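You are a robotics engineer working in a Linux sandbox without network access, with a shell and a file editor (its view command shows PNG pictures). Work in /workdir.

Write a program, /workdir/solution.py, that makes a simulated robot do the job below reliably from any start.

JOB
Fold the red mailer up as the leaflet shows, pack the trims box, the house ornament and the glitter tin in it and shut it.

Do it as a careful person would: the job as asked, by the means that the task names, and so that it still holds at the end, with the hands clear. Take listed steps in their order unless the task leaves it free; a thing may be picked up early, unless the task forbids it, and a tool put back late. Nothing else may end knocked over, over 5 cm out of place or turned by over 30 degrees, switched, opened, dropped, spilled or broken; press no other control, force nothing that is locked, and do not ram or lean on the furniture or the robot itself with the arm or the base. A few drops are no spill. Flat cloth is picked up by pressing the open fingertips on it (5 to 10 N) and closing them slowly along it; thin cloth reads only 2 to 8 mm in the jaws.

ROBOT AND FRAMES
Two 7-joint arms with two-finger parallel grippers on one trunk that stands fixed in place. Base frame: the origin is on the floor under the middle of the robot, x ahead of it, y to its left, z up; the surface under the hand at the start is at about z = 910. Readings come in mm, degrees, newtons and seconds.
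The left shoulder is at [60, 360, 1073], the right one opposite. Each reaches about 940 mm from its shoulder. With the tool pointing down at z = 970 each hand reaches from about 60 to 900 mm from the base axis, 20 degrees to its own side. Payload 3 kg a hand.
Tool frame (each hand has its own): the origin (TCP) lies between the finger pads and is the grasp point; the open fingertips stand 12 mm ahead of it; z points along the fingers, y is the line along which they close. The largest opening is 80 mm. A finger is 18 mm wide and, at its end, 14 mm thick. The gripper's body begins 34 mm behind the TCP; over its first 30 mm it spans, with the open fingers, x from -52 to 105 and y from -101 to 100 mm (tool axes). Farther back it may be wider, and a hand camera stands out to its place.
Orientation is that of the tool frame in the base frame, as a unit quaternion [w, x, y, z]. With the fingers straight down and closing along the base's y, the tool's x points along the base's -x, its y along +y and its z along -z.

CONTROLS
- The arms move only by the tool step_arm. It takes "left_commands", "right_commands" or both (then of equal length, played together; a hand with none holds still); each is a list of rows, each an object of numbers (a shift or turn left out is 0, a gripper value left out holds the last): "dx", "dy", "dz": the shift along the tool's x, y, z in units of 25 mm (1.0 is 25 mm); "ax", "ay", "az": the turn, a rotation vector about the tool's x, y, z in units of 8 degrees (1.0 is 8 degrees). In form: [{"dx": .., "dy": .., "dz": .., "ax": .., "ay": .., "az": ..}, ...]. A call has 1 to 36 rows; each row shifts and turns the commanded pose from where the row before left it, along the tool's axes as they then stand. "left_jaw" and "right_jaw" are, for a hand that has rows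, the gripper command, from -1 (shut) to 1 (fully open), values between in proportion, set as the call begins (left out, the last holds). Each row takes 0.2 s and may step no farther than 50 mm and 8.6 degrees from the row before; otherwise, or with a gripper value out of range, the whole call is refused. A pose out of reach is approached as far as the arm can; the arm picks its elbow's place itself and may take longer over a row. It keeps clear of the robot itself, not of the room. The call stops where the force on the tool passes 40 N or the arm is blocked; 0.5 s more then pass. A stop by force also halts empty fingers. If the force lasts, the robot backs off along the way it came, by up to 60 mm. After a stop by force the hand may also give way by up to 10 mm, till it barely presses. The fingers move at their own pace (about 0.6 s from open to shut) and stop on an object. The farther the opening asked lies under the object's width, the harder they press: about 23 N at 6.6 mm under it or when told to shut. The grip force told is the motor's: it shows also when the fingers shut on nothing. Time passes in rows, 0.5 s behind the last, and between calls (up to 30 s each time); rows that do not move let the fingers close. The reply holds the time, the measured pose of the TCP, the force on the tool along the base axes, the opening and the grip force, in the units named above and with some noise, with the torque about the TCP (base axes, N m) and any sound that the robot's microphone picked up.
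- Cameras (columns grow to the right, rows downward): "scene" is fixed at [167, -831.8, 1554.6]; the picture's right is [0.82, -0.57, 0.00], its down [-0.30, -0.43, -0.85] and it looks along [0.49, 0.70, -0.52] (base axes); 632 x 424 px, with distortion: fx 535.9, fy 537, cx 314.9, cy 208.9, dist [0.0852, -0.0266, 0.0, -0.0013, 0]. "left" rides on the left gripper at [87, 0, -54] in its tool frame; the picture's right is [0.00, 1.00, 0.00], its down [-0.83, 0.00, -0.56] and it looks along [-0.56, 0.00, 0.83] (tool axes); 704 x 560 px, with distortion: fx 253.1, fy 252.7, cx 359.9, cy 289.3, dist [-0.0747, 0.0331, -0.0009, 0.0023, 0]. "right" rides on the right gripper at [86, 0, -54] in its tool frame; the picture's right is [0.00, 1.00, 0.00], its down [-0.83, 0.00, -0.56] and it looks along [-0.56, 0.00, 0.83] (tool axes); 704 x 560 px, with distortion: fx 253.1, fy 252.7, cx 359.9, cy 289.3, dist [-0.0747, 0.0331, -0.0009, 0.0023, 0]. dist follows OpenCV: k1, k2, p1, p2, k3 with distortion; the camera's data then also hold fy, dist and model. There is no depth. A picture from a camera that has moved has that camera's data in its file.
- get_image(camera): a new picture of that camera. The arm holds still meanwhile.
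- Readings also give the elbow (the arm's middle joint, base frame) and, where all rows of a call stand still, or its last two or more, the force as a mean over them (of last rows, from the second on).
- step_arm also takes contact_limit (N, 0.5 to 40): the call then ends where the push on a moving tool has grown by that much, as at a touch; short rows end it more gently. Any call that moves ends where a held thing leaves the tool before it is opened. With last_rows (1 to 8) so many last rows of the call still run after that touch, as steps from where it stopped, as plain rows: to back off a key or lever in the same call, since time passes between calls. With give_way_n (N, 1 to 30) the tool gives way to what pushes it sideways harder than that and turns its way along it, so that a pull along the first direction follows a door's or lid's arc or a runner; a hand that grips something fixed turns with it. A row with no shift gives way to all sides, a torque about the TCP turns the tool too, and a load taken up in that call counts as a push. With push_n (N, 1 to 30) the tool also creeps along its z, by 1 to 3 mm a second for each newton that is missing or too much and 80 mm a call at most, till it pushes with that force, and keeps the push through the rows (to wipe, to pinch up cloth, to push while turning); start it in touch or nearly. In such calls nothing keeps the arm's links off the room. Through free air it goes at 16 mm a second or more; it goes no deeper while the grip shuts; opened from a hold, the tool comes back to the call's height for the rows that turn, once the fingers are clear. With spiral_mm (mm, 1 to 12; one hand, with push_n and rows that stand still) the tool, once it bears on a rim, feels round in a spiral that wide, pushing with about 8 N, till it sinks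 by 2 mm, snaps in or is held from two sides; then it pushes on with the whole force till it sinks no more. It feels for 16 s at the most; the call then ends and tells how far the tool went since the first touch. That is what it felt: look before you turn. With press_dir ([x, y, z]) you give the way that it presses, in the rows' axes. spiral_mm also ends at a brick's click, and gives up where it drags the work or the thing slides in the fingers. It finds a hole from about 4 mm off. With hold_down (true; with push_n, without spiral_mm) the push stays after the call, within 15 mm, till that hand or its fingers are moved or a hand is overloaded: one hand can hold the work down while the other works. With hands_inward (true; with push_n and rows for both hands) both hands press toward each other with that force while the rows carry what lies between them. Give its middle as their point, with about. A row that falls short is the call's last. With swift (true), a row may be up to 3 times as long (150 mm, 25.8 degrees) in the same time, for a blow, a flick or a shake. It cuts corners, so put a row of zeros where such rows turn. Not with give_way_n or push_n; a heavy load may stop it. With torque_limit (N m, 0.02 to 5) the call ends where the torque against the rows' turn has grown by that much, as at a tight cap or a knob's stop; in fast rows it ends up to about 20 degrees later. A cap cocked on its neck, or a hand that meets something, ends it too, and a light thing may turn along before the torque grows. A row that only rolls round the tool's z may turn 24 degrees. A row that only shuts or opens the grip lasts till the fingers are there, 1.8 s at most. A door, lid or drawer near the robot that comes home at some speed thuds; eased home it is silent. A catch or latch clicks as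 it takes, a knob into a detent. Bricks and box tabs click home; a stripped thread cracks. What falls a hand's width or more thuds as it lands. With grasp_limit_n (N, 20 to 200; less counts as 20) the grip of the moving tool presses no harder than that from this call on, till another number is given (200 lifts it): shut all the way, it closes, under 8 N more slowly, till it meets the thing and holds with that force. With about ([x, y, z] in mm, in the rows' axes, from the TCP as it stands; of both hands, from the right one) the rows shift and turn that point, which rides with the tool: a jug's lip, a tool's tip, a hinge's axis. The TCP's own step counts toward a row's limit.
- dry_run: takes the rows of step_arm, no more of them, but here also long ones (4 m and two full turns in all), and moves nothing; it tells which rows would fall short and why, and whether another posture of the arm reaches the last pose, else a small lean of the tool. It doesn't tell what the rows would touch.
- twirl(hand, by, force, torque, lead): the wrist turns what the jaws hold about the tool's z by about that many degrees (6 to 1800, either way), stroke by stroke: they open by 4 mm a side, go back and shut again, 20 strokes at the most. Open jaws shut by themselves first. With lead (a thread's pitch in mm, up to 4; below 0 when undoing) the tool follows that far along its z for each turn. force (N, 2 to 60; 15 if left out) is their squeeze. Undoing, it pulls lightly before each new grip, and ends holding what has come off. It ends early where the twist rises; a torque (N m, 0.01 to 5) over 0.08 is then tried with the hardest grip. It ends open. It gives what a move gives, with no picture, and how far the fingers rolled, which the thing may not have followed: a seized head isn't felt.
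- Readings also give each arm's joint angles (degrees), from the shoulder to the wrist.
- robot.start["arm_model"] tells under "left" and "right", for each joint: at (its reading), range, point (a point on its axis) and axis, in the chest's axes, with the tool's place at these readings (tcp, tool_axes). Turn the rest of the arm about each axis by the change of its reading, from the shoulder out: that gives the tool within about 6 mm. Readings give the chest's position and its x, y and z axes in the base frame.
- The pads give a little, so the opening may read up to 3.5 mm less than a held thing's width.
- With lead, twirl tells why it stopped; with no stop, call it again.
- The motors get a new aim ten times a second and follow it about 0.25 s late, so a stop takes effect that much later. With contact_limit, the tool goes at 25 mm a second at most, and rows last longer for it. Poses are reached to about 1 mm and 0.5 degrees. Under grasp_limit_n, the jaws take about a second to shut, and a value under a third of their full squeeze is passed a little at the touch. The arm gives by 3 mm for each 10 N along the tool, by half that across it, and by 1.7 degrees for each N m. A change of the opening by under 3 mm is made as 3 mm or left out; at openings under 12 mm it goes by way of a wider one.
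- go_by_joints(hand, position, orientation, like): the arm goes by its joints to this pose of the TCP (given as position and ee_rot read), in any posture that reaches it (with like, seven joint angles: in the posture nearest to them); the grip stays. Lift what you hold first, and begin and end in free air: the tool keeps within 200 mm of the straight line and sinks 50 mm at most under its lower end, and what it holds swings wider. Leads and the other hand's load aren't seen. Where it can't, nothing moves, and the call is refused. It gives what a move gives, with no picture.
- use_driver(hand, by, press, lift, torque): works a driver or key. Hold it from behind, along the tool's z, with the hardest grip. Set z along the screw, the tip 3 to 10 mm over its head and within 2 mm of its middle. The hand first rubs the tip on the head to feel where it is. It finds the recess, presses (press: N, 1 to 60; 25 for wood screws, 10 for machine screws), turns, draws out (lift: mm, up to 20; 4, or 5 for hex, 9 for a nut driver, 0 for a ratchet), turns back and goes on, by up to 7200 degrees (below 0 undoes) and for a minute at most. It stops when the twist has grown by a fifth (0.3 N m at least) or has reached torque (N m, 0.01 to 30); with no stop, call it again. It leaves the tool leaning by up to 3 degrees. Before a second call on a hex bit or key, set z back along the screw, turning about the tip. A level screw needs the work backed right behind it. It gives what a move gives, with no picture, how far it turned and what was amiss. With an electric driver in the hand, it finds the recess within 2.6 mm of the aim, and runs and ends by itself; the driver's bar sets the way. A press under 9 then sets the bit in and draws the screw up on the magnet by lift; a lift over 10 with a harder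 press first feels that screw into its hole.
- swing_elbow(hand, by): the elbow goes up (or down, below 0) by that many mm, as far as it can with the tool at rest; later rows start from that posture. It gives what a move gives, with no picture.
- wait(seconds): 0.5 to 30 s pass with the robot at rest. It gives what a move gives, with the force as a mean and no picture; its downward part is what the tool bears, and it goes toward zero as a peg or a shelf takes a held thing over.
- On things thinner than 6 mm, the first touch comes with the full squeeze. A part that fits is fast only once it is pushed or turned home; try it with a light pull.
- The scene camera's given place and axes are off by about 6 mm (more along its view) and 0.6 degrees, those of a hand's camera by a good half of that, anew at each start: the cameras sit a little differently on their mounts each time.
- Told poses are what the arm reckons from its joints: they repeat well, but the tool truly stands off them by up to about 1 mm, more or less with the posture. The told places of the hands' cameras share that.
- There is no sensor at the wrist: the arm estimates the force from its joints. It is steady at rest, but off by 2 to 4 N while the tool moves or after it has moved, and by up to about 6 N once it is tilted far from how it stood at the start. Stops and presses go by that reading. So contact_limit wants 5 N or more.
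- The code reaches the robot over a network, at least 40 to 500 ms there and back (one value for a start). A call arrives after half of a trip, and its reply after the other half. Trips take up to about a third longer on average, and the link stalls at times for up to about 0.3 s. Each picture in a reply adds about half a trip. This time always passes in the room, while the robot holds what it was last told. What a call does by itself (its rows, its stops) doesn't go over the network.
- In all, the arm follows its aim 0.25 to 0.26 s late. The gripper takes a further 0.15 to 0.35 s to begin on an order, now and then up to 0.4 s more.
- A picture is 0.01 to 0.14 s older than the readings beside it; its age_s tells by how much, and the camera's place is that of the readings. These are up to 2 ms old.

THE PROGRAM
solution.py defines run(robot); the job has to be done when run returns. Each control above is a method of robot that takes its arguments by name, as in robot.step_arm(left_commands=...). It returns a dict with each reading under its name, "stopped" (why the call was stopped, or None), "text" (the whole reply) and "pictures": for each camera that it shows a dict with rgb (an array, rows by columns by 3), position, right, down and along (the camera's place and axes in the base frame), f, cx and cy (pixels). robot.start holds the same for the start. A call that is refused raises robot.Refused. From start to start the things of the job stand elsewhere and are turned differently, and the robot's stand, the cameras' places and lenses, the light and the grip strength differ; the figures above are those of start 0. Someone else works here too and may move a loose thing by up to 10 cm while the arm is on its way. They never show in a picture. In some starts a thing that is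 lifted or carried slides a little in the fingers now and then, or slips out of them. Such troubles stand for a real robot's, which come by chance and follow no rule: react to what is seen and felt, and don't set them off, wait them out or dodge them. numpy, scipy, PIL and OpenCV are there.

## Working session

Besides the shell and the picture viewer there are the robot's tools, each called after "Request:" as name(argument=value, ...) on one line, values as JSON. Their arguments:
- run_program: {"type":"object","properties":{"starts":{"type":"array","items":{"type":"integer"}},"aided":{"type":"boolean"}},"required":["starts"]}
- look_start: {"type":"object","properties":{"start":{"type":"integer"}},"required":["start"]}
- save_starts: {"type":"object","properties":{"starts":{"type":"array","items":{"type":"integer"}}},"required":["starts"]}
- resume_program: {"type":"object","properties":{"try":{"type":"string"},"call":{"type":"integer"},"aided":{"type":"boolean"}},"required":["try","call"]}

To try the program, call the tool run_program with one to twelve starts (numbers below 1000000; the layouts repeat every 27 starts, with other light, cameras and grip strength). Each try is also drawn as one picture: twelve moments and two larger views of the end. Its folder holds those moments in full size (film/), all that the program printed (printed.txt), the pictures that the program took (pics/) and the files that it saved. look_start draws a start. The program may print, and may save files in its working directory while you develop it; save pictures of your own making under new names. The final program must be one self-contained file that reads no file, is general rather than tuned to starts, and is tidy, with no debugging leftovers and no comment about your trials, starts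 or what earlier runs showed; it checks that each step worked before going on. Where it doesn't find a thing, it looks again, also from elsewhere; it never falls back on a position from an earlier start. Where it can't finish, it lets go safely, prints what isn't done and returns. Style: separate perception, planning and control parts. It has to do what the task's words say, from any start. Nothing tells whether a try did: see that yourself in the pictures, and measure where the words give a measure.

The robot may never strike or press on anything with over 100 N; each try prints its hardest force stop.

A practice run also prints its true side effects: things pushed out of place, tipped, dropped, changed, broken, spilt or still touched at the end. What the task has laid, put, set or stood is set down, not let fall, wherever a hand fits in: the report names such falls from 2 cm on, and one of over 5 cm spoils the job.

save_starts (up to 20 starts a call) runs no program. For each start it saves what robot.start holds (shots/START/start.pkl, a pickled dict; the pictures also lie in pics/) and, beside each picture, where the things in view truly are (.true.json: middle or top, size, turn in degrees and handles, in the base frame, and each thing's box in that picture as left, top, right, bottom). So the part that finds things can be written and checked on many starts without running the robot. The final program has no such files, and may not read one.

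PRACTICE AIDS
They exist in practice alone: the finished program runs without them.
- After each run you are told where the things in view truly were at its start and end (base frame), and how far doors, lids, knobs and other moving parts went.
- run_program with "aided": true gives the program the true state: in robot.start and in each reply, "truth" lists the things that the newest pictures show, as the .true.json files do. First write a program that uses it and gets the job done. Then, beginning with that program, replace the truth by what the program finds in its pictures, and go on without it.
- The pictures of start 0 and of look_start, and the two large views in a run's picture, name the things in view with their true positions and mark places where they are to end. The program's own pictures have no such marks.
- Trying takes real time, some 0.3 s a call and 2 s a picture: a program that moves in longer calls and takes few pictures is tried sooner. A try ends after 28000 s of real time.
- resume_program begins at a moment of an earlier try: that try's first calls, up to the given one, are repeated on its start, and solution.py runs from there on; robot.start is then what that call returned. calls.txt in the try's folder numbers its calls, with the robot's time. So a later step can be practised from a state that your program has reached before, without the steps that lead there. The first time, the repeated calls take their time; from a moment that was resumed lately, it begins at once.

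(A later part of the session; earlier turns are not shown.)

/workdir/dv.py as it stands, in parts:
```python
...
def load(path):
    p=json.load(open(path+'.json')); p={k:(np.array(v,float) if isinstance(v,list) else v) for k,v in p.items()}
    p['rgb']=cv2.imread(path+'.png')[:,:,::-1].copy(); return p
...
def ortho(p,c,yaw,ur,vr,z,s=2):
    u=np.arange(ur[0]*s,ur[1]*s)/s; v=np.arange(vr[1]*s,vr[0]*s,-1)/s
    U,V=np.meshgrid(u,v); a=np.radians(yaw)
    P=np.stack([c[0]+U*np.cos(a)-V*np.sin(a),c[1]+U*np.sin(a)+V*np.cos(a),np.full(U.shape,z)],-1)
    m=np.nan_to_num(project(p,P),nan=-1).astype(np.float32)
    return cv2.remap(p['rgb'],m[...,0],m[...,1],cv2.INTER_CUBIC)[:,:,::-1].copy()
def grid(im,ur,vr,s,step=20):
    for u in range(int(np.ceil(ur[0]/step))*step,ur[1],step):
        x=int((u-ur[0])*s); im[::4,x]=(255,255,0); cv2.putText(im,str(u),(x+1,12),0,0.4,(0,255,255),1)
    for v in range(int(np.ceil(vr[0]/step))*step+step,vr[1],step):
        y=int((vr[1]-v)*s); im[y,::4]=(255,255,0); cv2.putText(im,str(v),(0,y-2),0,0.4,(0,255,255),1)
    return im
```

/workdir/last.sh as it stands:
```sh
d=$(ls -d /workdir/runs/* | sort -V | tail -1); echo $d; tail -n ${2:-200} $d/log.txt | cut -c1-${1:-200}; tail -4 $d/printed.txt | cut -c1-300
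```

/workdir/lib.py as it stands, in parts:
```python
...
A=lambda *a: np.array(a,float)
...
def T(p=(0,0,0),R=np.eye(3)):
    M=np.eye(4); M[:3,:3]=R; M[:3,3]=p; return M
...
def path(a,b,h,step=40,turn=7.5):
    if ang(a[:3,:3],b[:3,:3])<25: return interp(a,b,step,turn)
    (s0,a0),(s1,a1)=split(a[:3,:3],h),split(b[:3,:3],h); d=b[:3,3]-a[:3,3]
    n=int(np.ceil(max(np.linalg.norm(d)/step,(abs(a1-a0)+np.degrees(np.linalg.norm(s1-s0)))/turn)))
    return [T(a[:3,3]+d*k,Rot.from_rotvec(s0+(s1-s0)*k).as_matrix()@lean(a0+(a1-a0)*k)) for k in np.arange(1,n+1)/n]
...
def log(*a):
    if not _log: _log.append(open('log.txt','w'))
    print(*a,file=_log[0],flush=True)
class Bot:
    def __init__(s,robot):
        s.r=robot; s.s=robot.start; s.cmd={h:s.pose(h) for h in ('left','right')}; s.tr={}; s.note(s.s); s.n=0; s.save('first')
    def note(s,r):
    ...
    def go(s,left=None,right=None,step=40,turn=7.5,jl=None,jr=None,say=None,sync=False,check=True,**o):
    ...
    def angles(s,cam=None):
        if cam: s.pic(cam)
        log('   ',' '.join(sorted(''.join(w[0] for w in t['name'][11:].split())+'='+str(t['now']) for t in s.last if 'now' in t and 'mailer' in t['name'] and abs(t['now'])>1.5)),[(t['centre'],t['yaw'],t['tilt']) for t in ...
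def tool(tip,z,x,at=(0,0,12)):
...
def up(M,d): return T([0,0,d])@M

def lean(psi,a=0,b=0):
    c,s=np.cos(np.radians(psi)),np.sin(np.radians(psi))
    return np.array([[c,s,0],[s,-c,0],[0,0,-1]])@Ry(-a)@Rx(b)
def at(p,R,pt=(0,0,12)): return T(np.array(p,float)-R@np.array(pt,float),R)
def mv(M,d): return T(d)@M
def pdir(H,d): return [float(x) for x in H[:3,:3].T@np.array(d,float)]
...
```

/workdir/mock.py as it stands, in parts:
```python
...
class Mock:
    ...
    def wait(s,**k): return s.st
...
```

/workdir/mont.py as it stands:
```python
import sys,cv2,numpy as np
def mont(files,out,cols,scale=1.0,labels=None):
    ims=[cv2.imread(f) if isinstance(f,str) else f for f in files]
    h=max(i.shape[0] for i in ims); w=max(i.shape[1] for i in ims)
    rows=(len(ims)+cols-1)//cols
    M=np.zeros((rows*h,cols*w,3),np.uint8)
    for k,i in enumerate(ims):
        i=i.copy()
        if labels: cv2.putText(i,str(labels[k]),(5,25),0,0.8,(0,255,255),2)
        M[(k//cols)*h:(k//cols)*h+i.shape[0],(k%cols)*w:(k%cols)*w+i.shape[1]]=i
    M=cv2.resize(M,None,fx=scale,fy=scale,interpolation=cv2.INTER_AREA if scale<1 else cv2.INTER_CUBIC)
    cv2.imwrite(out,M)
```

Request:
resume_program(try="045_start2", call=229, aided=true)

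```text
start 2: the program ran to its end; ended at 400 s after 18 calls; force stops 0; side effects: mailer left dust is still touched; mailer right inner is still touched; mailer right roll is still touched; picture: runs/046_start2/film.png
truly, at the start (base frame, mm): red mailer middle [630.0, 126.0, 911.0], turned -92.0 degrees; trims box middle [798.0, -95.0, 919.0], turned 25.0 degrees; red mailer inside top [634.0, 126.0, 913.0], turned -92.0 degrees; house ornament middle [500.0, -160.0, 919.0], turned -166.0 degrees; glitter tin middle [640.0, -185.0, 919.0], turned -36.0 degrees; red door gable middle [502.0, -350.0, 975.0], turned -135.0 degrees; window wall middle [442.0, -290.0, 949.0], turned -135.0 degrees; window wall middle [472.0, -320.0, 949.0], turned -135.0 degrees; snowy tree middle [565.0, -257.0, 957.0], turned -90.0 degrees; blue window gable middle [531.0, -380.0, 975.0], turned -135.0 degrees; red mailer left front ear middle [546.0, 248.0, 911.0], turned to -0.0 degrees (shut 90.0, open 0.0); red mailer front wall middle [542.0, 129.0, 911.0], turned to 0.0 degrees (shut 90.0, open 0.0); snowy tree middle [618.0, -310.0, 957.0], turned -90.0 degrees; red mailer left outer wall middle [633.0, 259.0, 911.0], turned to -0.0 degrees (shut 90.0, open 0.0); wall holder middle [487.0, -335.0, 919.0], turned -135.0 degrees; red mailer left wall top middle [634.0, 296.0, 911.0], turned to 0.0 degrees (shut 90.0, open 0.0)
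truly, at the end (base frame, mm): red mailer middle [578.0, 117.0, 911.0], turned -87.0 degrees; trims box middle [798.0, -95.0, 919.0], turned 25.0 degrees; house ornament middle [500.0, -160.0, 919.0], turned -166.0 degrees; glitter tin middle [640.0, -185.0, 919.0], turned -36.0 degrees; red mailer right inner wall middle [582.0, 33.0, 950.0], turned to 99.0 degrees (shut 90.0, open 0.0); red mailer right outer wall middle [582.0, 18.0, 946.0], turned to 89.1 degrees (shut 90.0, open 0.0); red mailer right wall top middle [582.0, 21.0, 981.0], turned to 66.5 degrees (shut 90.0, open 0.0); red mailer right back ear middle [614.0, 24.0, 945.0], turned to 89.4 degrees (shut 90.0, open 0.0); red mailer right front ear middle [547.0, 20.0, 947.0], turned to 89.3 degrees (shut 90.0, open 0.0); red mailer left lid wing middle [631.0, 232.0, 1032.0], turned to 0.1 degrees (shut 90.0, open 0.0); red mailer left back ear middle [607.0, 224.0, 945.0], turned to 63.7 degrees (shut 90.0, open 0.0); red mailer right lid wing middle [641.0, 8.0, 1032.0], turned to 0.3 degrees (shut 90.0, open 0.0); red mailer back wall middle [633.0, 120.0, 946.0], turned to 87.3 degrees (shut 90.0, open 0.0); red mailer front wall middle [519.0, 114.0, 945.0], turned to 81.7 degrees (shut 90.0, open 0.0); red mailer left front ear middle [537.0, 217.0, 947.0], turned to 74.5 degrees (shut 90.0, open 0.0); red mailer lid middle [636.0, 120.0, 1032.0], turned to 0.9 degrees (shut 90.0, open 0.0)
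truly, parts that move: red mailer left front ear turns from 90 (shut) to 0 (open) degrees: -0 at the start, -0 to 74.7 on the way, 74.5 at the end; red mailer front wall turns from 90 (shut) to 0 (open) degrees: 0 at the start, 0 to 81.7 on the way, 81.7 at the end; red mailer left outer wall turns from 90 (shut) to 0 (open) degrees: -0 at the start, -0 to 0.7 on the way, 0.7 at the end; red mailer left wall top turns from 90 (shut) to 0 (open) degrees: 0 at the start, 0 to 1.1 on the way, 1.1 at the end; red mailer right wall top turns from 90 (shut) to 0 (open) degrees: 57.4 at the start, 57.4 to 77.7 on the way, 66.5 at the end; red mailer right inner wall turns from 90 (shut) to 0 (open) degrees: 14.3 at the start, 10 to 111.2 on the way, 99 at the end; red mailer right outer wall turns from 90 (shut) to 0 (open) degrees: 89.7 at the start, 87.2 to 90.4 on the way, 89.1 at the end; red mailer right front ear turns from 90 (shut) to 0 (open) degrees: 90.3 at the start, 88.8 to 94.7 on the way, 89.3 at the end
```

```bash
cd /workdir; bash last.sh 240 60; ls runs/046*/pics/*png
```

```text
/workdir/runs/046_start2
#4 t=385.1 pinch r p[583.1  34.1 954.4] e[ 0.6 -1.2 -0.6] 0.6 F[ 1.  -1.8 -0.2] w20.7 
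    bw=88.3 fw=80.8 lbe=63.8 lfe=74.5 llw=2.8 rbe=89.9 rfe=92.7 riw=91.2 row=90.3 rwt=73.6 [([580.0, 124.0, 912.0], -89.0, 0)]
#6 t=387.2 c r p[583.   30.4 954.7] e[ 0.3  0.1 -0.3] 0.4 F[1.2 1.6 0.5] w20.0 STOP stopped in row 3 (right hand): the held thing left the tool; the commanded pose is now the measured one
    bw=88.0 fw=80.9 lbe=63.8 lfe=74.5 llw=1.6 rbe=89.4 rfe=89.6 riw=92.4 row=89.2 rwt=73.6 [([579.0, 121.0, 912.0], -88.0, 0)]
#8 t=389.7 pinch r p[583.3  29.1 955.1] e[ 0.3 -1.3  0.4] 0.6 F[ 1.1 -1.9  0.8] w9.2 
    bw=88.5 fw=81.1 lbe=63.7 lfe=74.5 rbe=89.5 rfe=90.0 riw=110.8 row=90.0 rwt=69.1 [([579.0, 124.0, 912.0], -88.0, 0)]
#10 t=391.7 c r p[582.8  26.5 955. ] e[-0.2  0.2  0. ] 0.5 F[0.5 1.  0.1] w9.0 
    bw=88.5 fw=81.4 lbe=63.7 lfe=74.5 rbe=89.5 rfe=89.7 riw=111.1 row=90.0 rwt=68.9 [([578.0, 122.0, 912.0], -88.0, 0)]
    bw=88.5 fw=81.5 lbe=63.7 lfe=74.5 rbe=89.5 rfe=89.6 riw=111.1 row=90.0 rwt=68.9 [([578.0, 122.0, 912.0], -88.0, 0)]
#13 t=394.4 z r p[583.   26.5 954.9] e[0.  0.2 1.9] 0.6 F[0.8 1.1 3.5] w9.0 
    bw=88.5 fw=81.6 lbe=63.7 lfe=74.5 rbe=89.5 rfe=89.5 riw=111.2 row=90.0 rwt=68.8 [([578.0, 122.0, 912.0], -88.0, 0)]
#15 t=396.4 z r p[583.   26.5 954.9] e[0.  0.2 3.9] 0.6 F[-0.2  0.   7.4] w9.0 
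    bw=88.5 fw=81.7 lbe=63.7 lfe=74.5 rbe=89.6 rfe=89.6 riw=111.2 row=90.0 rwt=68.8 [([578.0, 122.0, 912.0], -88.0, 0)]
    bw=87.3 fw=81.7 lbe=63.7 lfe=74.5 rbe=89.4 rfe=89.3 riw=99.0 row=89.1 rwt=66.5 [([578.0, 117.0, 911.0], -87.0, 0)]
runs/046_start2/pics/290_right.png
runs/046_start2/pics/297_right.png
```

```bash
cd /workdir; python3 -c "
from mont import mont;import cv2
d='runs/046_start2/pics/'
mont([cv2.resize(cv2.imread(d+f)[230:500,230:500],None,fx=2.2,fy=2.2,interpolation=cv2.INTER_CUBIC) for f in('290_right.png','297_right.png')],'view/a.png',2)"
```

```text
(no output)
```

View /workdir/view/a.png

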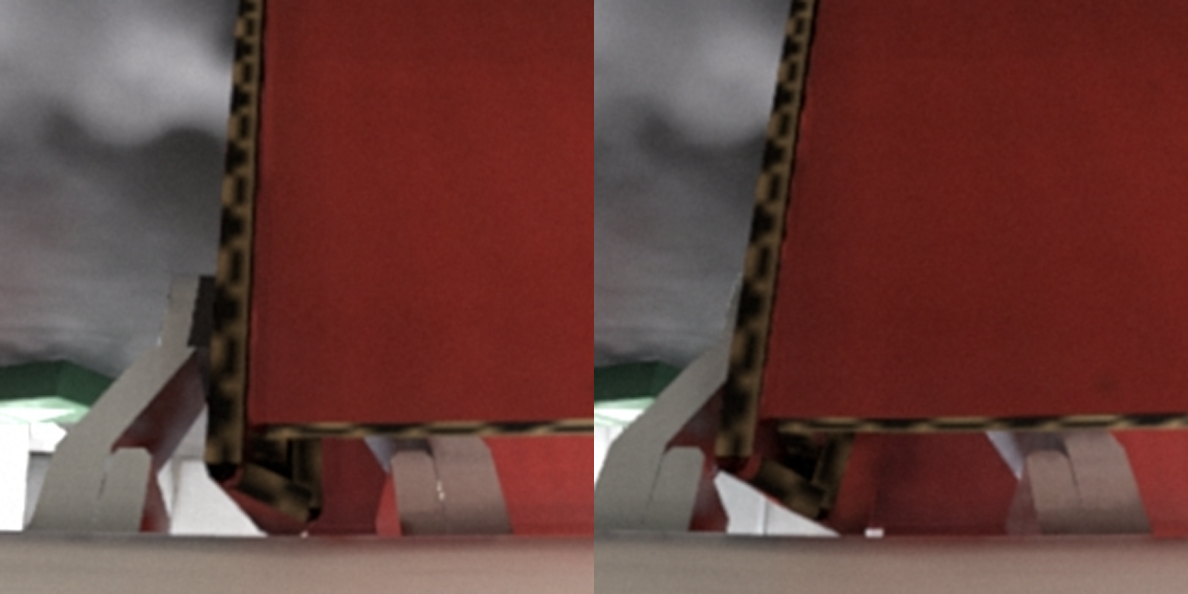

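```bash
cd /workdir; cat > solution.py <<'E'
import sys; sys.path.insert(0,'/workdir')
from seq import *
def run(robot):
    b=Bot(robot); M=T([578,122,910],Rz(-88)); h='right'; P=lambda X:M@X; go=lambda X,**k:b.go(right=X,**k)
    X=lambda z=45:at([95.5,-6,z],lean(-90,18),(0,0,0))
    go([b.cmd[h]]*3,jr=12,say='loosen'); b.angles()
    for z in(45,42,39,37,35,33): go([P(X(z))]*3,say='z%d'%z); b.angles()
    b.angles('right')
    go([b.cmd[h]]*4,jr=0,say='pinch'); b.angles()
    go([P(X(45))]*3,jr=20); b.angles()
E

```

```text
(no output)
```

Request:
resume_program(try="046_start2", call=239, aided=true)

```text
start 2: the program ran to its end; ended at 411 s after 19 calls; force stops 0; side effects: mailer left dust is still touched; mailer right inner is still touched; mailer right roll is still touched; picture: runs/047_start2/film.png
truly, at the start (base frame, mm): red mailer middle [630.0, 126.0, 911.0], turned -92.0 degrees; trims box middle [798.0, -95.0, 919.0], turned 25.0 degrees; red mailer inside top [634.0, 126.0, 913.0], turned -92.0 degrees; house ornament middle [500.0, -160.0, 919.0], turned -166.0 degrees; glitter tin middle [640.0, -185.0, 919.0], turned -36.0 degrees; red door gable middle [502.0, -350.0, 975.0], turned -135.0 degrees; window wall middle [442.0, -290.0, 949.0], turned -135.0 degrees; window wall middle [472.0, -320.0, 949.0], turned -135.0 degrees; snowy tree middle [565.0, -257.0, 957.0], turned -90.0 degrees; blue window gable middle [531.0, -380.0, 975.0], turned -135.0 degrees; red mailer left front ear middle [546.0, 248.0, 911.0], turned to -0.0 degrees (shut 90.0, open 0.0); red mailer front wall middle [542.0, 129.0, 911.0], turned to 0.0 degrees (shut 90.0, open 0.0); snowy tree middle [618.0, -310.0, 957.0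], turned -90.0 degrees; red mailer left outer wall middle [633.0, 259.0, 911.0], turned to -0.0 degrees (shut 90.0, open 0.0); wall holder middle [487.0, -335.0, 919.0], turned -135.0 degrees; red mailer left wall top middle [634.0, 296.0, 911.0], turned to 0.0 degrees (shut 90.0, open 0.0)
truly, at the end (base frame, mm): red mailer middle [571.0, 118.0, 912.0], turned -88.0 degrees; trims box middle [798.0, -95.0, 919.0], turned 25.0 degrees; red mailer inside top [575.0, 118.0, 913.0], turned -88.0 degrees; house ornament middle [500.0, -160.0, 919.0], turned -166.0 degrees; glitter tin middle [640.0, -185.0, 919.0], turned -36.0 degrees; red mailer right inner wall middle [574.0, 33.0, 950.0], turned to 99.4 degrees (shut 90.0, open 0.0); red mailer right outer wall middle [575.0, 19.0, 946.0], turned to 89.2 degrees (shut 90.0, open 0.0); red mailer right wall top middle [575.0, 22.0, 981.0], turned to 67.3 degrees (shut 90.0, open 0.0); red mailer right front ear middle [540.0, 22.0, 947.0], turned to 89.3 degrees (shut 90.0, open 0.0); red mailer left lid wing middle [630.0, 233.0, 1031.0], turned to 0.1 degrees (shut 90.0, open 0.0); red mailer left back ear middle [602.0, 225.0, 946.0], turned to 63.7 degrees (shut 90.0, open 0.0); red mailer right lid wing middle [639.0, 9.0, 1031.0], turned to 0.3 degrees (shut 90.0, open 0.0); red mailer back wall middle [628.0, 120.0, 946.0], turned to 85.0 degrees (shut 90.0, open 0.0); red mailer front wall middle [512.0, 116.0, 945.0], turned to 81.6 degrees (shut 90.0, open 0.0); red mailer left front ear middle [531.0, 218.0, 947.0], turned to 74.5 degrees (shut 90.0, open 0.0); red mailer lid middle [635.0, 121.0, 1032.0], turned to 0.8 degrees (shut 90.0, open 0.0)
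truly, parts that move: red mailer left front ear turns from 90 (shut) to 0 (open) degrees: -0 at the start, -0 to 74.5 on the way, 74.5 at the end; red mailer front wall turns from 90 (shut) to 0 (open) degrees: 0 at the start, 0 to 81.6 on the way, 81.6 at the end; red mailer left outer wall turns from 90 (shut) to 0 (open) degrees: -0 at the start, -0 to -0 on the way, -0 at the end; red mailer left wall top turns from 90 (shut) to 0 (open) degrees: 0 at the start, 0 to 0 on the way, 0 at the end; red mailer right inner wall turns from 90 (shut) to 0 (open) degrees: 80.4 at the start, 80.4 to 111.1 on the way, 99.4 at the end; red mailer right outer wall turns from 90 (shut) to 0 (open) degrees: 89.3 at the start, 89 to 90.3 on the way, 89.2 at the end; red mailer right wall top turns from 90 (shut) to 0 (open) degrees: 73.7 at the start, 67.3 to 73.7 on the way, 67.3 at the end; red mailer right front ear turns from 90 (shut) to 0 (open) degrees: 91 at the start, 89.3 to 92.7 on the way, 89.3 at the end
```

```bash
cd /workdir; bash last.sh 240 60; ls runs/047*/pics/*png
```

```text
/workdir/runs/047_start2
#2 t=393.7 loosen r p[582.8  26.3 955.3] e[-0.1  0.1  0.4] 0.4 F[0.6 1.9 1. ] w12.4 
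    bw=87.4 fw=81.5 lbe=63.7 lfe=74.5 rfe=89.5 riw=107.2 row=89.8 rwt=68.4 [([577.0, 121.0, 911.0], -87.0, 0)]
#4 t=395.7 z45 r p[575.3  26.8 955.2] e[-0.   0.5  0.2] 0.1 F[0.9 1.2 0.9] w12.4 
    bw=87.4 fw=81.5 lbe=63.7 lfe=74.5 rfe=89.5 riw=107.0 row=89.7 rwt=68.7 [([572.0, 121.0, 911.0], -88.0, 0)]
#6 t=397.6 z42 r p[575.4  26.9 955.1] e[0.1 0.6 3.1] 0.2 F[0.  0.3 6.1] w12.7 
    bw=86.0 fw=81.6 lbe=63.7 lfe=74.5 rfe=89.4 riw=105.6 row=89.7 rwt=69.9 [([572.0, 121.0, 911.0], -88.0, 0)]
#8 t=399.7 z39 r p[575.4  27.  954.9] e[0.1 0.7 5.9] 0.3 F[-1.2 -1.1 11.9] w12.7 
    bw=86.0 fw=81.6 lbe=63.7 lfe=74.5 rfe=89.4 riw=105.3 row=89.6 rwt=70.2 [([572.0, 121.0, 911.0], -88.0, 0)]
#10 t=401.7 z37 r p[575.6  27.  954.9] e[0.3 0.7 7.9] 0.4 F[-1.5 -1.9 15.8] w12.7 
    bw=86.0 fw=81.6 lbe=63.7 lfe=74.5 rfe=89.5 riw=105.2 row=89.6 rwt=70.3 [([572.0, 121.0, 911.0], -88.0, 0)]
#12 t=403.6 z35 r p[575.7  27.2 954.9] e[0.4 0.9 9.9] 0.5 F[-1.7 -2.1 19.5] w12.9 
    bw=86.0 fw=81.6 lbe=63.7 lfe=74.5 rfe=89.8 riw=104.9 row=89.7 rwt=70.6 [([572.0, 121.0, 911.0], -88.0, 0)]
#14 t=405.7 z33 r p[575.7  27.1 954.8] e[ 0.4  0.8 11.8] 0.4 F[-0.7 -1.1 22.8] w12.7 
    bw=86.0 fw=81.6 lbe=63.7 lfe=74.5 rfe=89.4 riw=104.5 row=89.6 rwt=70.9 [([572.0, 121.0, 911.0], -88.0, 0)]
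    bw=86.0 fw=81.6 lbe=63.7 lfe=74.5 rfe=89.4 riw=104.5 row=89.6 rwt=70.9 [([572.0, 121.0, 911.0], -88.0, 0)]
#17 t=409.1 pinch r p[575.8  27.  954.7] e[ 0.5  0.7 11.7] 0.4 F[-2.9 -2.9 23.2] w11.5 
    bw=85.9 fw=81.6 lbe=63.7 lfe=74.5 rfe=89.5 riw=105.8 row=89.7 rwt=70.0 [([572.0, 121.0, 911.0], -88.0, 0)]
    bw=85.0 fw=81.6 lbe=63.7 lfe=74.5 rfe=89.3 riw=99.4 row=89.2 rwt=67.3 [([571.0, 118.0, 912.0], -88.0, 0)]
runs/047_start2/pics/306_right.png
```

```bash
cd /workdir; cat > solution.py <<'E'
import sys; sys.path.insert(0,'/workdir')
from seq import *
def run(robot):
    b=Bot(robot); M=T([572,121,910],Rz(-88)); h='right'; P=lambda X:M@X; go=lambda X,**k:b.go(right=X,**k)
    X=lambda z=45:at([95,-6,z],lean(-90,18),(0,0,0))
    go([P(X(42))]*3,say='z'); b.angles()
    go([b.cmd[h]]*4,jr=0,say='pinch'); b.angles()
    for z in(39,36,33): go([P(X(z))]*3,say='z%d'%z); b.angles()
    go([b.cmd[h]]*4,jr=12,say='open'); b.angles()
    go([P(X(45))]*3,jr=20); b.angles()
E

```

```text
(no output)
```

Request:
resume_program(try="047_start2", call=243, aided=true)

```text
start 2: the program ran to its end; ended at 411 s after 14 calls; force stops 0; side effects: mailer right inner is still touched; mailer right roll is still touched; picture: runs/048_start2/film.png
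truly, at the start (base frame, mm): red mailer middle [630.0, 126.0, 911.0], turned -92.0 degrees; trims box middle [798.0, -95.0, 919.0], turned 25.0 degrees; red mailer inside top [634.0, 126.0, 913.0], turned -92.0 degrees; house ornament middle [500.0, -160.0, 919.0], turned -166.0 degrees; glitter tin middle [640.0, -185.0, 919.0], turned -36.0 degrees; red door gable middle [502.0, -350.0, 975.0], turned -135.0 degrees; window wall middle [442.0, -290.0, 949.0], turned -135.0 degrees; window wall middle [472.0, -320.0, 949.0], turned -135.0 degrees; snowy tree middle [565.0, -257.0, 957.0], turned -90.0 degrees; blue window gable middle [531.0, -380.0, 975.0], turned -135.0 degrees; red mailer left front ear middle [546.0, 248.0, 911.0], turned to -0.0 degrees (shut 90.0, open 0.0); red mailer front wall middle [542.0, 129.0, 911.0], turned to 0.0 degrees (shut 90.0, open 0.0); snowy tree middle [618.0, -310.0, 957.0], turned -90.0 degrees; red mailer left outer wall middle [633.0, 259.0, 911.0], turned to -0.0 degrees (shut 90.0, open 0.0); wall holder middle [487.0, -335.0, 919.0], turned -135.0 degrees; red mailer left wall top middle [634.0, 296.0, 911.0], turned to 0.0 degrees (shut 90.0, open 0.0)
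truly, at the end (base frame, mm): red mailer middle [565.0, 120.0, 911.0], turned -88.0 degrees; trims box middle [798.0, -95.0, 919.0], turned 25.0 degrees; red mailer inside top [569.0, 120.0, 913.0], turned -88.0 degrees; house ornament middle [500.0, -160.0, 919.0], turned -166.0 degrees; glitter tin middle [640.0, -185.0, 919.0], turned -36.0 degrees; red mailer right inner wall middle [569.0, 34.0, 949.0], turned to 101.5 degrees (shut 90.0, open 0.0); red mailer right outer wall middle [570.0, 22.0, 946.0], turned to 89.6 degrees (shut 90.0, open 0.0); red mailer right wall top middle [569.0, 25.0, 981.0], turned to 68.7 degrees (shut 90.0, open 0.0); red mailer left lid wing middle [624.0, 235.0, 1031.0], turned to 0.4 degrees (shut 90.0, open 0.0); red mailer right back ear middle [602.0, 26.0, 946.0], turned to 89.4 degrees (shut 90.0, open 0.0); red mailer right front ear middle [534.0, 24.0, 947.0], turned to 89.4 degrees (shut 90.0, open 0.0); red mailer left back ear middle [596.0, 227.0, 946.0], turned to 63.7 degrees (shut 90.0, open 0.0); red mailer right lid wing middle [633.0, 11.0, 1031.0], turned to 0.3 degrees (shut 90.0, open 0.0); red mailer back wall middle [622.0, 122.0, 946.0], turned to 85.2 degrees (shut 90.0, open 0.0); red mailer front wall middle [507.0, 118.0, 945.0], turned to 81.7 degrees (shut 90.0, open 0.0); red mailer left front ear middle [526.0, 220.0, 947.0], turned to 74.4 degrees (shut 90.0, open 0.0)
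truly, parts that move: red mailer left front ear turns from 90 (shut) to 0 (open) degrees: -0 at the start, -0 to 74.5 on the way, 74.4 at the end; red mailer front wall turns from 90 (shut) to 0 (open) degrees: 0 at the start, 0 to 81.7 on the way, 81.7 at the end; red mailer left outer wall turns from 90 (shut) to 0 (open) degrees: -0 at the start, -0 to -0 on the way, -0 at the end; red mailer left wall top turns from 90 (shut) to 0 (open) degrees: 0 at the start, 0 to 0 on the way, 0 at the end; red mailer right inner wall turns from 90 (shut) to 0 (open) degrees: 111.1 at the start, 101.5 to 111.1 on the way, 101.5 at the end; red mailer right outer wall turns from 90 (shut) to 0 (open) degrees: 90 at the start, 89.6 to 90 on the way, 89.6 at the end; red mailer right wall top turns from 90 (shut) to 0 (open) degrees: 68.9 at the start, 68.4 to 69.9 on the way, 68.7 at the end; red mailer right back ear turns from 90 (shut) to 0 (open) degrees: 89.5 at the start, 89.4 to 89.6 on the way, 89.4 at the end
```

```bash
cd /workdir; bash last.sh 240 60
```

```text
/workdir/runs/048_start2
#2 t=397.6 z r p[570.5  25.5 955.2] e[ 1.2 -0.3  3.2] 0.4 F[4.2 2.  5.9] w12.4 
    bw=86.9 fw=81.6 lbe=63.7 lfe=74.5 rbe=89.5 rfe=89.5 riw=106.1 row=89.7 rwt=69.9 [([567.0, 120.0, 912.0], -89.0, 0)]
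#4 t=400.3 pinch r p[569.9  25.7 955.2] e[ 0.6 -0.1  3.2] 0.4 F[3.8 1.6 5.7] w9.0 
    bw=86.2 fw=81.7 lbe=63.7 lfe=74.4 rbe=89.5 rfe=89.5 riw=110.9 row=90.0 rwt=69.1 [([565.0, 121.0, 912.0], -88.0, 0)]
#6 t=402.3 z39 r p[569.7  25.7 955.1] e[ 0.4 -0.1  6.1] 0.5 F[-0.2 -0.7 12.2] w9.0 
    bw=86.0 fw=81.7 lbe=63.7 lfe=74.4 rbe=89.5 rfe=89.5 riw=110.9 row=90.0 rwt=69.1 [([565.0, 121.0, 912.0], -88.0, 0)]
#8 t=404.4 z36 r p[569.8  25.7 955.1] e[ 0.5 -0.1  9.1] 0.5 F[-1.2 -2.  18. ] w9.2 
    bw=86.0 fw=81.7 lbe=63.7 lfe=74.4 rbe=89.5 rfe=89.5 riw=110.9 row=90.0 rwt=69.1 [([565.0, 121.0, 912.0], -88.0, 0)]
#10 t=406.3 z33 r p[569.8  25.8 955.1] e[ 0.5 -0.  12.1] 0.5 F[-2.2 -3.3 23.6] w9.2 
    bw=86.0 fw=81.7 lbe=63.7 lfe=74.4 rbe=89.6 rfe=89.6 riw=110.9 row=90.0 rwt=69.1 [([565.0, 121.0, 912.0], -88.0, 0)]
#12 t=409.3 open r p[570.   26.2 955.3] e[ 0.7  0.4 12.3] 0.5 F[1.5 1.8 1.2] w12.4 
    bw=85.8 fw=81.7 lbe=63.7 lfe=74.4 rbe=89.5 rfe=89.4 riw=107.2 row=89.7 rwt=68.5 [([565.0, 120.0, 911.0], -88.0, 0)]
    bw=85.2 fw=81.7 lbe=63.7 lfe=74.4 rbe=89.4 rfe=89.4 riw=101.5 row=89.6 rwt=68.6 [([565.0, 120.0, 911.0], -88.0, 0)]
```

```bash
cd /workdir; cat > solution.py <<'E'
import sys; sys.path.insert(0,'/workdir')
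from seq import *
def run(robot):
    b=Bot(robot); M=T([565,121,910],Rz(-88)); h='right'; P=lambda X:M@X; go=lambda X,**k:b.go(right=X,**k)
    b.go(left=mv(b.cmd['left'],A(0,90,0)))
    b.go(left=M@at([-150,-5,110],lean(180,20),(0,0,0))); robot.wait(seconds=1); b.angles('left')
    b.go(left=M@at([-140,-5,45],lean(180,5),(0,0,0))); robot.wait(seconds=1); b.angles('left')
    b.go(left=M@at([-150,-5,110],lean(180,20),(0,0,0))); b.go(left=M@at([-240,-5,30],lean(180,0),(0,0,0))); robot.wait(seconds=1); b.angles('left')
E
python3 mock.py /workdir/runs/048_start2/st004.pkl
```

```text
ok 5 calls
```

Request:
resume_program(try="048_start2", call=247, aided=true)

```text
start 2: the program crashed; ended at 415 s after 8 calls; force stops 1, the hardest at 46 N; side effects: mailer right side is still touched; mailer right inner is still touched; mailer right roll is still touched; picture: runs/049_start2/film.png
truly, at the start (base frame, mm): red mailer middle [630.0, 126.0, 911.0], turned -92.0 degrees; trims box middle [798.0, -95.0, 919.0], turned 25.0 degrees; red mailer inside top [634.0, 126.0, 913.0], turned -92.0 degrees; house ornament middle [500.0, -160.0, 919.0], turned -166.0 degrees; glitter tin middle [640.0, -185.0, 919.0], turned -36.0 degrees; red door gable middle [502.0, -350.0, 975.0], turned -135.0 degrees; window wall middle [442.0, -290.0, 949.0], turned -135.0 degrees; window wall middle [472.0, -320.0, 949.0], turned -135.0 degrees; snowy tree middle [565.0, -257.0, 957.0], turned -90.0 degrees; blue window gable middle [531.0, -380.0, 975.0], turned -135.0 degrees; red mailer left front ear middle [546.0, 248.0, 911.0], turned to -0.0 degrees (shut 90.0, open 0.0); red mailer front wall middle [542.0, 129.0, 911.0], turned to 0.0 degrees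 (shut 90.0, open 0.0); snowy tree middle [618.0, -310.0, 957.0], turned -90.0 degrees; red mailer left outer wall middle [633.0, 259.0, 911.0], turned to -0.0 degrees (shut 90.0, open 0.0); wall holder middle [487.0, -335.0, 919.0], turned -135.0 degrees; red mailer left wall top middle [634.0, 296.0, 911.0], turned to 0.0 degrees (shut 90.0, open 0.0)
truly, at the end (base frame, mm): red mailer middle [564.0, 122.0, 912.0], turned -88.0 degrees; trims box middle [798.0, -95.0, 919.0], turned 25.0 degrees; red mailer inside top [568.0, 122.0, 913.0], turned -88.0 degrees; house ornament middle [500.0, -160.0, 919.0], turned -166.0 degrees; glitter tin middle [640.0, -185.0, 919.0], turned -36.0 degrees; red mailer right inner wall middle [568.0, 30.0, 949.0], turned to 111.3 degrees (shut 90.0, open 0.0); red mailer right outer wall middle [568.0, 24.0, 946.0], turned to 90.2 degrees (shut 90.0, open 0.0); red mailer right wall top middle [568.0, 27.0, 981.0], turned to 68.7 degrees (shut 90.0, open 0.0); red mailer right back ear middle [602.0, 29.0, 947.0], turned to 89.8 degrees (shut 90.0, open 0.0); red mailer right front ear middle [533.0, 26.0, 947.0], turned to 89.8 degrees (shut 90.0, open 0.0); red mailer left lid wing middle [627.0, 237.0, 1032.0], turned to 5.4 degrees (shut 90.0, open 0.0); red mailer left back ear middle [596.0, 229.0, 947.0], turned to 63.6 degrees (shut 90.0, open 0.0); red mailer left front ear middle [524.0, 222.0, 948.0], turned to 74.2 degrees (shut 90.0, open 0.0); red mailer left wall top middle [557.0, 292.0, 913.0], turned to 0.0 degrees (shut 90.0, open 0.0); red mailer left outer wall middle [558.0, 255.0, 912.0], turned to 0.3 degrees (shut 90.0, open 0.0); red mailer right lid wing middle [638.0, 13.0, 1031.0], turned to 0.3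 degrees (shut 90.0, open 0.0)
truly, parts that move: red mailer left front ear turns from 90 (shut) to 0 (open) degrees: -0 at the start, -0 to 74.5 on the way, 74.2 at the end; red mailer front wall turns from 90 (shut) to 0 (open) degrees: 0 at the start, 0 to 81.7 on the way, 81.7 at the end; red mailer left outer wall turns from 90 (shut) to 0 (open) degrees: -0 at the start, -0 to 0.3 on the way, 0.3 at the end; red mailer left wall top turns from 90 (shut) to 0 (open) degrees: 0 at the start, 0 to 0 on the way, 0 at the end; red mailer right inner wall turns from 90 (shut) to 0 (open) degrees: 111.1 at the start, 106 to 111.3 on the way, 111.3 at the end; red mailer right outer wall turns from 90 (shut) to 0 (open) degrees: 90 at the start, 89.7 to 90.2 on the way, 90.2 at the end; red mailer right wall top turns from 90 (shut) to 0 (open) degrees: 68.9 at the start, 68.4 to 69.9 on the way, 68.7 at the end; red mailer right back ear turns from 90 (shut) to 0 (open) degrees: 89.5 at the start, 89.5 to 89.8 on the way, 89.8 at the end
Traceback (most recent call last):
  File "solution.py", line 7, in run
    b.go(left=M@at([-140,-5,45],lean(180,5),(0,0,0))); robot.wait(seconds=1); b.angles('left')
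    ~~~~^^^^^^^^^^^^^^^^^^^^^^^^^^^^^^^^^^^^^^^^^^^^^
  File "/workdir/lib.py", line 69, in go
    if s.s['stopped'] and 'contact_limit' not in o and 'held thing' not in s.s['stopped']: raise RuntimeError(s.s['stopped'])
                                                                                           ^^^^^^^^^^^^^^^^^^^^^^^^^^^^^^^^^^
RuntimeError: stopped in row 2 (left hand): the force on the tool passed its limit at 46 N (the readings are from after the stop); the commanded pose is now the measured one
```

```bash
cd /workdir; bash last.sh 240 60; python3 -c "
from mont import mont;import cv2,glob
f=sorted(glob.glob('runs/049*/pics/*left.png'));print(f)
mont([cv2.imread(x)[60:500] for x in f],'view/a.png',2)"
```

```text
/workdir/runs/049_start2
    bw=85.8 lbe=63.7 lfe=74.4 rbe=89.5 rfe=89.5 riw=111.1 row=90.0 rwt=69.0 [([565.0, 121.0, 911.0], -88.0, 0)]
#7 t=414.8 None l p[ 564.   272.6 1014.3] e[ 8.9 11.9 59.3] 10.7 F[-2.5  3.4 13.4] w79.8 STOP stopped in row 2 (left hand): the force on the tool passed its limit at 46 N (the readings are from after the stop); the commanded pose is n
  File "/workdir/lib.py", line 69, in go
    if s.s['stopped'] and 'contact_limit' not in o and 'held thing' not in s.s['stopped']: raise RuntimeError(s.s['stopped'])
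                                                                                           ^^^^^^^^^^^^^^^^^^^^^^^^^^^^^^^^^^
RuntimeError: stopped in row 2 (left hand): the force on the tool passed its limit at 46 N (the readings are from after the stop); the commanded pose is now the measured one
['runs/049_start2/pics/307_left.png']
```

View /workdir/view/a.png

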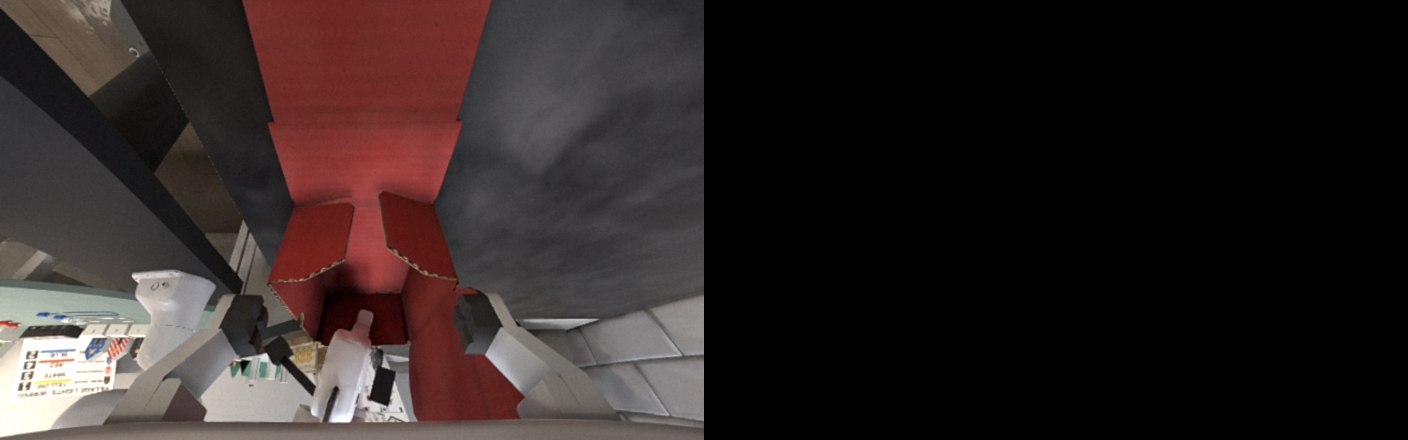

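```bash
cd /workdir; python3 - <<'E'
import glob,json,numpy as np
from dv import *
from lib import *
out=[]
for f in glob.glob('runs/0[0-3]*_start2/pics/*.json'):
    if 'scene' in f or 'true' in f: continue
    p=json.load(open(f)); c=np.array(p['position'])
    for s in(1,-1):
        q=np.array([630,126,913])+Rz(-92)@[s*91,0,0]; d=q-c
        if d@p['along']>.7*np.linalg.norm(d): out.append((round(np.linalg.norm(d)),round(-d[2]),f,s))
for o in sorted(out)[:14]: print(o)
E
```

```text
(115, 68, 'runs/007_start2/pics/014_right.json', 1)
(116, 74, 'runs/007_start2/pics/034_right.json', 1)
(124, 27, 'runs/020_start2/pics/016_right.json', 1)
(126, 106, 'runs/008_start2/pics/020_right.json', 1)
(149, 32, 'runs/019_start2/pics/016_right.json', -1)
(153, 87, 'runs/022_start2/pics/008_right.json', 1)
(153, 87, 'runs/023_start2/pics/008_right.json', 1)
(153, 87, 'runs/024_start2/pics/008_right.json', 1)
(153, 87, 'runs/025_start2/pics/008_right.json', 1)
(156, 78, 'runs/019_start2/pics/030_right.json', -1)
(199, 106, 'runs/009_start2/pics/019_right.json', -1)
(204, 143, 'runs/035_start2/pics/074_left.json', -1)
(208, 106, 'runs/009_start2/pics/025_right.json', -1)
(209, 95, 'runs/027_start2/pics/068_right.json', 1)
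```

```bash
cd /workdir; python3 - <<'E'
from dv import *
ims=[]
for f in('runs/007_start2/pics/014_right','runs/008_start2/pics/020_right','runs/022_start2/pics/008_right'):
    p=load(f); ur,vr=(70,120),(-62,62); im=ortho(p,(630,126),-92,ur,vr,913,6); ims.append(grid(im,ur,vr,6,10))
p=load('runs/043_start2/pics/180_left'); ims.append(cv2.resize(p['rgb'][270:310,230:330,::-1],None,fx=3,fy=3,interpolation=cv2.INTER_CUBIC))
mont(ims,'view/a.png',4)
E
```

```text
(no output)
```

View /workdir/view/a.png

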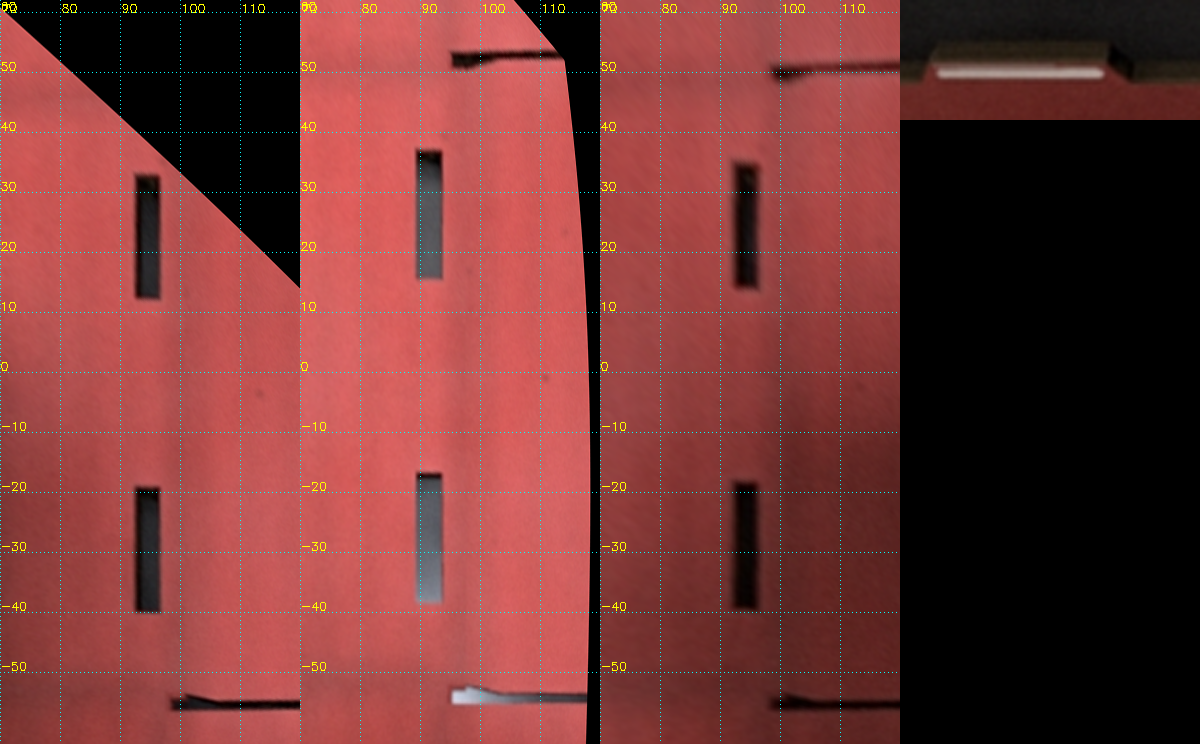

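```bash
cd /workdir; cat > solution.py <<'E'
import sys; sys.path.insert(0,'/workdir')
from seq import *
def run(robot):
    b=Bot(robot); h='right'; go=lambda X,**k:b.go(right=X,**k); X=b.cmd[h]
    for z in range(1,11): go([up(X,z)]*3,say='z%d'%z,check=False); b.angles()
    for z in(6,2,-2): go([up(X,z)]*3,say='z%d'%z,check=False); b.angles()
E
sed -i "s/log('   ',' '.join(sorted(''.join(w\[0\] for w in t\['name'\]\[11:\].split())+'='+str(t\['now'\]) for t in s.last if 'now' in t and 'mailer' in t\['name'\] and abs(t\['now'\])>1.5))/log('   ',' '.join(sorted(''.join(w[0] for w in t['name'][11:].split())+'='+str(t['now']) for t in s.last if 'now' in t and 'mailer' in t['name'] and abs(t['now'])>1.5 and ('ear' not in t['name'] or s.ears)))/; s/s.tr={}; s.note/s.tr={}; s.ears=False; s.note/" lib.py; grep -c "s.ears" lib.py
```

```text
2
```

Request:
resume_program(try="047_start2", call=256, aided=true)

```text
start 2: the program ran to its end; ended at 430 s after 13 calls; force stops 0; side effects: mailer right side is still touched; mailer right inner is still touched; mailer left dust is still touched; mailer right roll is still touched; picture: runs/050_start2/film.png
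truly, at the start (base frame, mm): red mailer middle [630.0, 126.0, 911.0], turned -92.0 degrees; trims box middle [798.0, -95.0, 919.0], turned 25.0 degrees; red mailer inside top [634.0, 126.0, 913.0], turned -92.0 degrees; house ornament middle [500.0, -160.0, 919.0], turned -166.0 degrees; glitter tin middle [640.0, -185.0, 919.0], turned -36.0 degrees; red door gable middle [502.0, -350.0, 975.0], turned -135.0 degrees; window wall middle [442.0, -290.0, 949.0], turned -135.0 degrees; window wall middle [472.0, -320.0, 949.0], turned -135.0 degrees; snowy tree middle [565.0, -257.0, 957.0], turned -90.0 degrees; blue window gable middle [531.0, -380.0, 975.0], turned -135.0 degrees; red mailer left front ear middle [546.0, 248.0, 911.0], turned to -0.0 degrees (shut 90.0, open 0.0); red mailer front wall middle [542.0, 129.0, 911.0], turned to 0.0 degrees (shut 90.0, open 0.0); snowy tree middle [618.0, -310.0, 957.0], turned -90.0 degrees; red mailer left outer wall middle [633.0, 259.0, 911.0], turned to -0.0 degrees (shut 90.0, open 0.0); wall holder middle [487.0, -335.0, 919.0], turned -135.0 degrees; red mailer left wall top middle [634.0, 296.0, 911.0], turned to 0.0 degrees (shut 90.0, open 0.0)
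truly, at the end (base frame, mm): red mailer middle [571.0, 122.0, 912.0], turned -88.0 degrees; trims box middle [798.0, -95.0, 919.0], turned 25.0 degrees; red mailer inside top [575.0, 122.0, 913.0], turned -88.0 degrees; house ornament middle [500.0, -160.0, 919.0], turned -166.0 degrees; glitter tin middle [640.0, -185.0, 919.0], turned -36.0 degrees; red mailer right inner wall middle [575.0, 30.0, 948.0], turned to 110.1 degrees (shut 90.0, open 0.0); red mailer right outer wall middle [575.0, 23.0, 946.0], turned to 90.0 degrees (shut 90.0, open 0.0); red mailer right wall top middle [575.0, 26.0, 981.0], turned to 70.0 degrees (shut 90.0, open 0.0); red mailer right back ear middle [607.0, 28.0, 946.0], turned to 89.5 degrees (shut 90.0, open 0.0); red mailer right front ear middle [540.0, 25.0, 947.0], turned to 89.6 degrees (shut 90.0, open 0.0); red mailer left lid wing middle [629.0, 236.0, 1032.0], turned to 0.1 degrees (shut 90.0, open 0.0); red mailer left back ear middle [602.0, 228.0, 946.0], turned to 63.7 degrees (shut 90.0, open 0.0); red mailer right lid wing middle [638.0, 12.0, 1031.0], turned to 0.3 degrees (shut 90.0, open 0.0); red mailer back wall middle [627.0, 124.0, 946.0], turned to 85.7 degrees (shut 90.0, open 0.0); red mailer front wall middle [512.0, 119.0, 945.0], turned to 81.8 degrees (shut 90.0, open 0.0); red mailer left front ear middle [531.0, 221.0, 948.0], turned to 74.5 degrees (shut 90.0, open 0.0)
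truly, parts that move: red mailer left front ear turns from 90 (shut) to 0 (open) degrees: -0 at the start, -0 to 74.5 on the way, 74.5 at the end; red mailer front wall turns from 90 (shut) to 0 (open) degrees: 0 at the start, 0 to 81.8 on the way, 81.8 at the end; red mailer left outer wall turns from 90 (shut) to 0 (open) degrees: -0 at the start, -0 to -0 on the way, -0 at the end; red mailer left wall top turns from 90 (shut) to 0 (open) degrees: 0 at the start, 0 to 0 on the way, 0 at the end; red mailer right inner wall turns from 90 (shut) to 0 (open) degrees: 111.1 at the start, 104.5 to 111.1 on the way, 110.1 at the end; red mailer right outer wall turns from 90 (shut) to 0 (open) degrees: 90 at the start, 89.6 to 90 on the way, 90 at the end; red mailer right wall top turns from 90 (shut) to 0 (open) degrees: 68.9 at the start, 68.4 to 70.9 on the way, 70 at the end; red mailer right back ear turns from 90 (shut) to 0 (open) degrees: 89.5 at the start, 89.4 to 89.5 on the way, 89.5 at the end
```

```bash
cd /workdir; bash last.sh 160 60
```

```text
/workdir/runs/050_start2
#1 t=410.7 z1 r p[575.9  26.7 954.7] e[ 0.   0.  -0.9] 0.1 F[-2.3 -2.7 23. ] w11.5 
    bw=85.9 fw=81.6 riw=106.1 row=89.7 rwt=69.9 [([572.0, 121.0, 911.0], -88.0, 0)]
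#2 t=412.2 z2 r p[576.   26.7 954.7] e[ 0.1  0.  -1.9] 0.1 F[ 0.   0.2 19.4] w11.5 
    bw=85.9 fw=81.6 riw=106.4 row=89.7 rwt=69.8 [([571.0, 121.0, 912.0], -88.0, 0)]
#3 t=413.8 z3 r p[576.   26.7 954.7] e[ 0.1  0.  -2.9] 0.2 F[ 0.5  0.5 17.7] w11.3 
    bw=85.9 fw=81.6 riw=106.7 row=89.7 rwt=69.7 [([571.0, 121.0, 912.0], -88.0, 0)]
#4 t=415.3 z4 r p[576.   26.7 954.7] e[ 0.1  0.  -3.9] 0.2 F[-1.3 -1.3 16.4] w11.0 
    bw=85.8 fw=81.6 riw=107.0 row=89.7 rwt=69.6 [([571.0, 121.0, 912.0], -88.0, 0)]
#5 t=416.9 z5 r p[576.   26.5 954.6] e[ 0.1 -0.2 -5. ] 0.3 F[-0.7 -1.  14.7] w10.8 
    bw=85.8 fw=81.6 riw=107.6 row=89.8 rwt=69.6 [([571.0, 122.0, 912.0], -88.0, 0)]
#6 t=418.5 z6 r p[576.1  26.4 954.6] e[ 0.2 -0.3 -6. ] 0.3 F[ 0.  -0.3 12.9] w10.6 
    bw=85.8 fw=81.6 riw=108.2 row=89.8 rwt=69.6 [([571.0, 122.0, 912.0], -88.0, 0)]
#7 t=420.0 z7 r p[576.1  26.3 954.6] e[ 0.2 -0.4 -7. ] 0.4 F[ 0.4  0.3 11. ] w10.3 
    bw=85.8 fw=81.7 riw=108.6 row=89.8 rwt=69.5 [([571.0, 122.0, 912.0], -88.0, 0)]
#8 t=421.6 z8 r p[576.   26.2 954.7] e[ 0.1 -0.5 -7.9] 0.5 F[3.1 0.6 7.5] w9.9 
    bw=85.8 fw=81.7 riw=109.3 row=89.9 rwt=69.4 [([571.0, 122.0, 912.0], -87.0, 0)]
#9 t=423.7 z9 r p[575.9  25.9 954.9] e[ 0.  -0.8 -8.7] 0.3 F[2.4 0.5 4.9] w9.2 
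    bw=85.7 fw=81.8 riw=110.1 row=89.9 rwt=69.9 [([571.0, 121.0, 912.0], -88.0, 0)]
#10 t=425.4 z10 r p[575.8  25.9 954.9] e[-0.1 -0.8 -9.7] 0.3 F[2.2 0.5 5. ] w9.2 
    bw=85.7 fw=81.8 riw=110.2 row=89.9 rwt=69.9 [([571.0, 121.0, 912.0], -88.0, 0)]
#11 t=427.0 z6 r p[575.9  25.9 954.8] e[ 0.  -0.8 -5.8] 0.3 F[-0.5 -0.1 10.6] w9.2 
    bw=85.7 fw=81.8 riw=110.1 row=90.0 rwt=69.9 [([571.0, 121.0, 912.0], -88.0, 0)]
#12 t=428.5 z2 r p[575.9  26.  954.8] e[ 0.  -0.7 -1.8] 0.4 F[-2.1 -1.7 18.1] w9.2 
    bw=85.7 fw=81.8 riw=110.1 row=90.0 rwt=69.9 [([571.0, 121.0, 912.0], -88.0, 0)]
#13 t=430.1 z-2 r p[575.9  26.  954.8] e[ 0.  -0.7  2.2] 0.4 F[-3.6 -3.3 25.4] w9.2 
    bw=85.7 fw=81.8 riw=110.1 row=90.0 rwt=70.0 [([571.0, 122.0, 912.0], -88.0, 0)]
```

```bash
cd /workdir; cat > solution.py <<'E'
import sys; sys.path.insert(0,'/workdir')
from seq import *
def run(robot):
    b=Bot(robot); h='right'; go=lambda X,**k:b.go(right=X,**k); X=b.cmd[h]
    for w in(14,10.5,14,9.7,14,9,14,20):
        go([X]*8,jr=w,say='w%.1f'%w,check=False,push_n=15,press_dir=pdir(X,[0,0,-1])); b.angles(); log(b.s['right_finger_force'])
E

```

```text
(no output)
```

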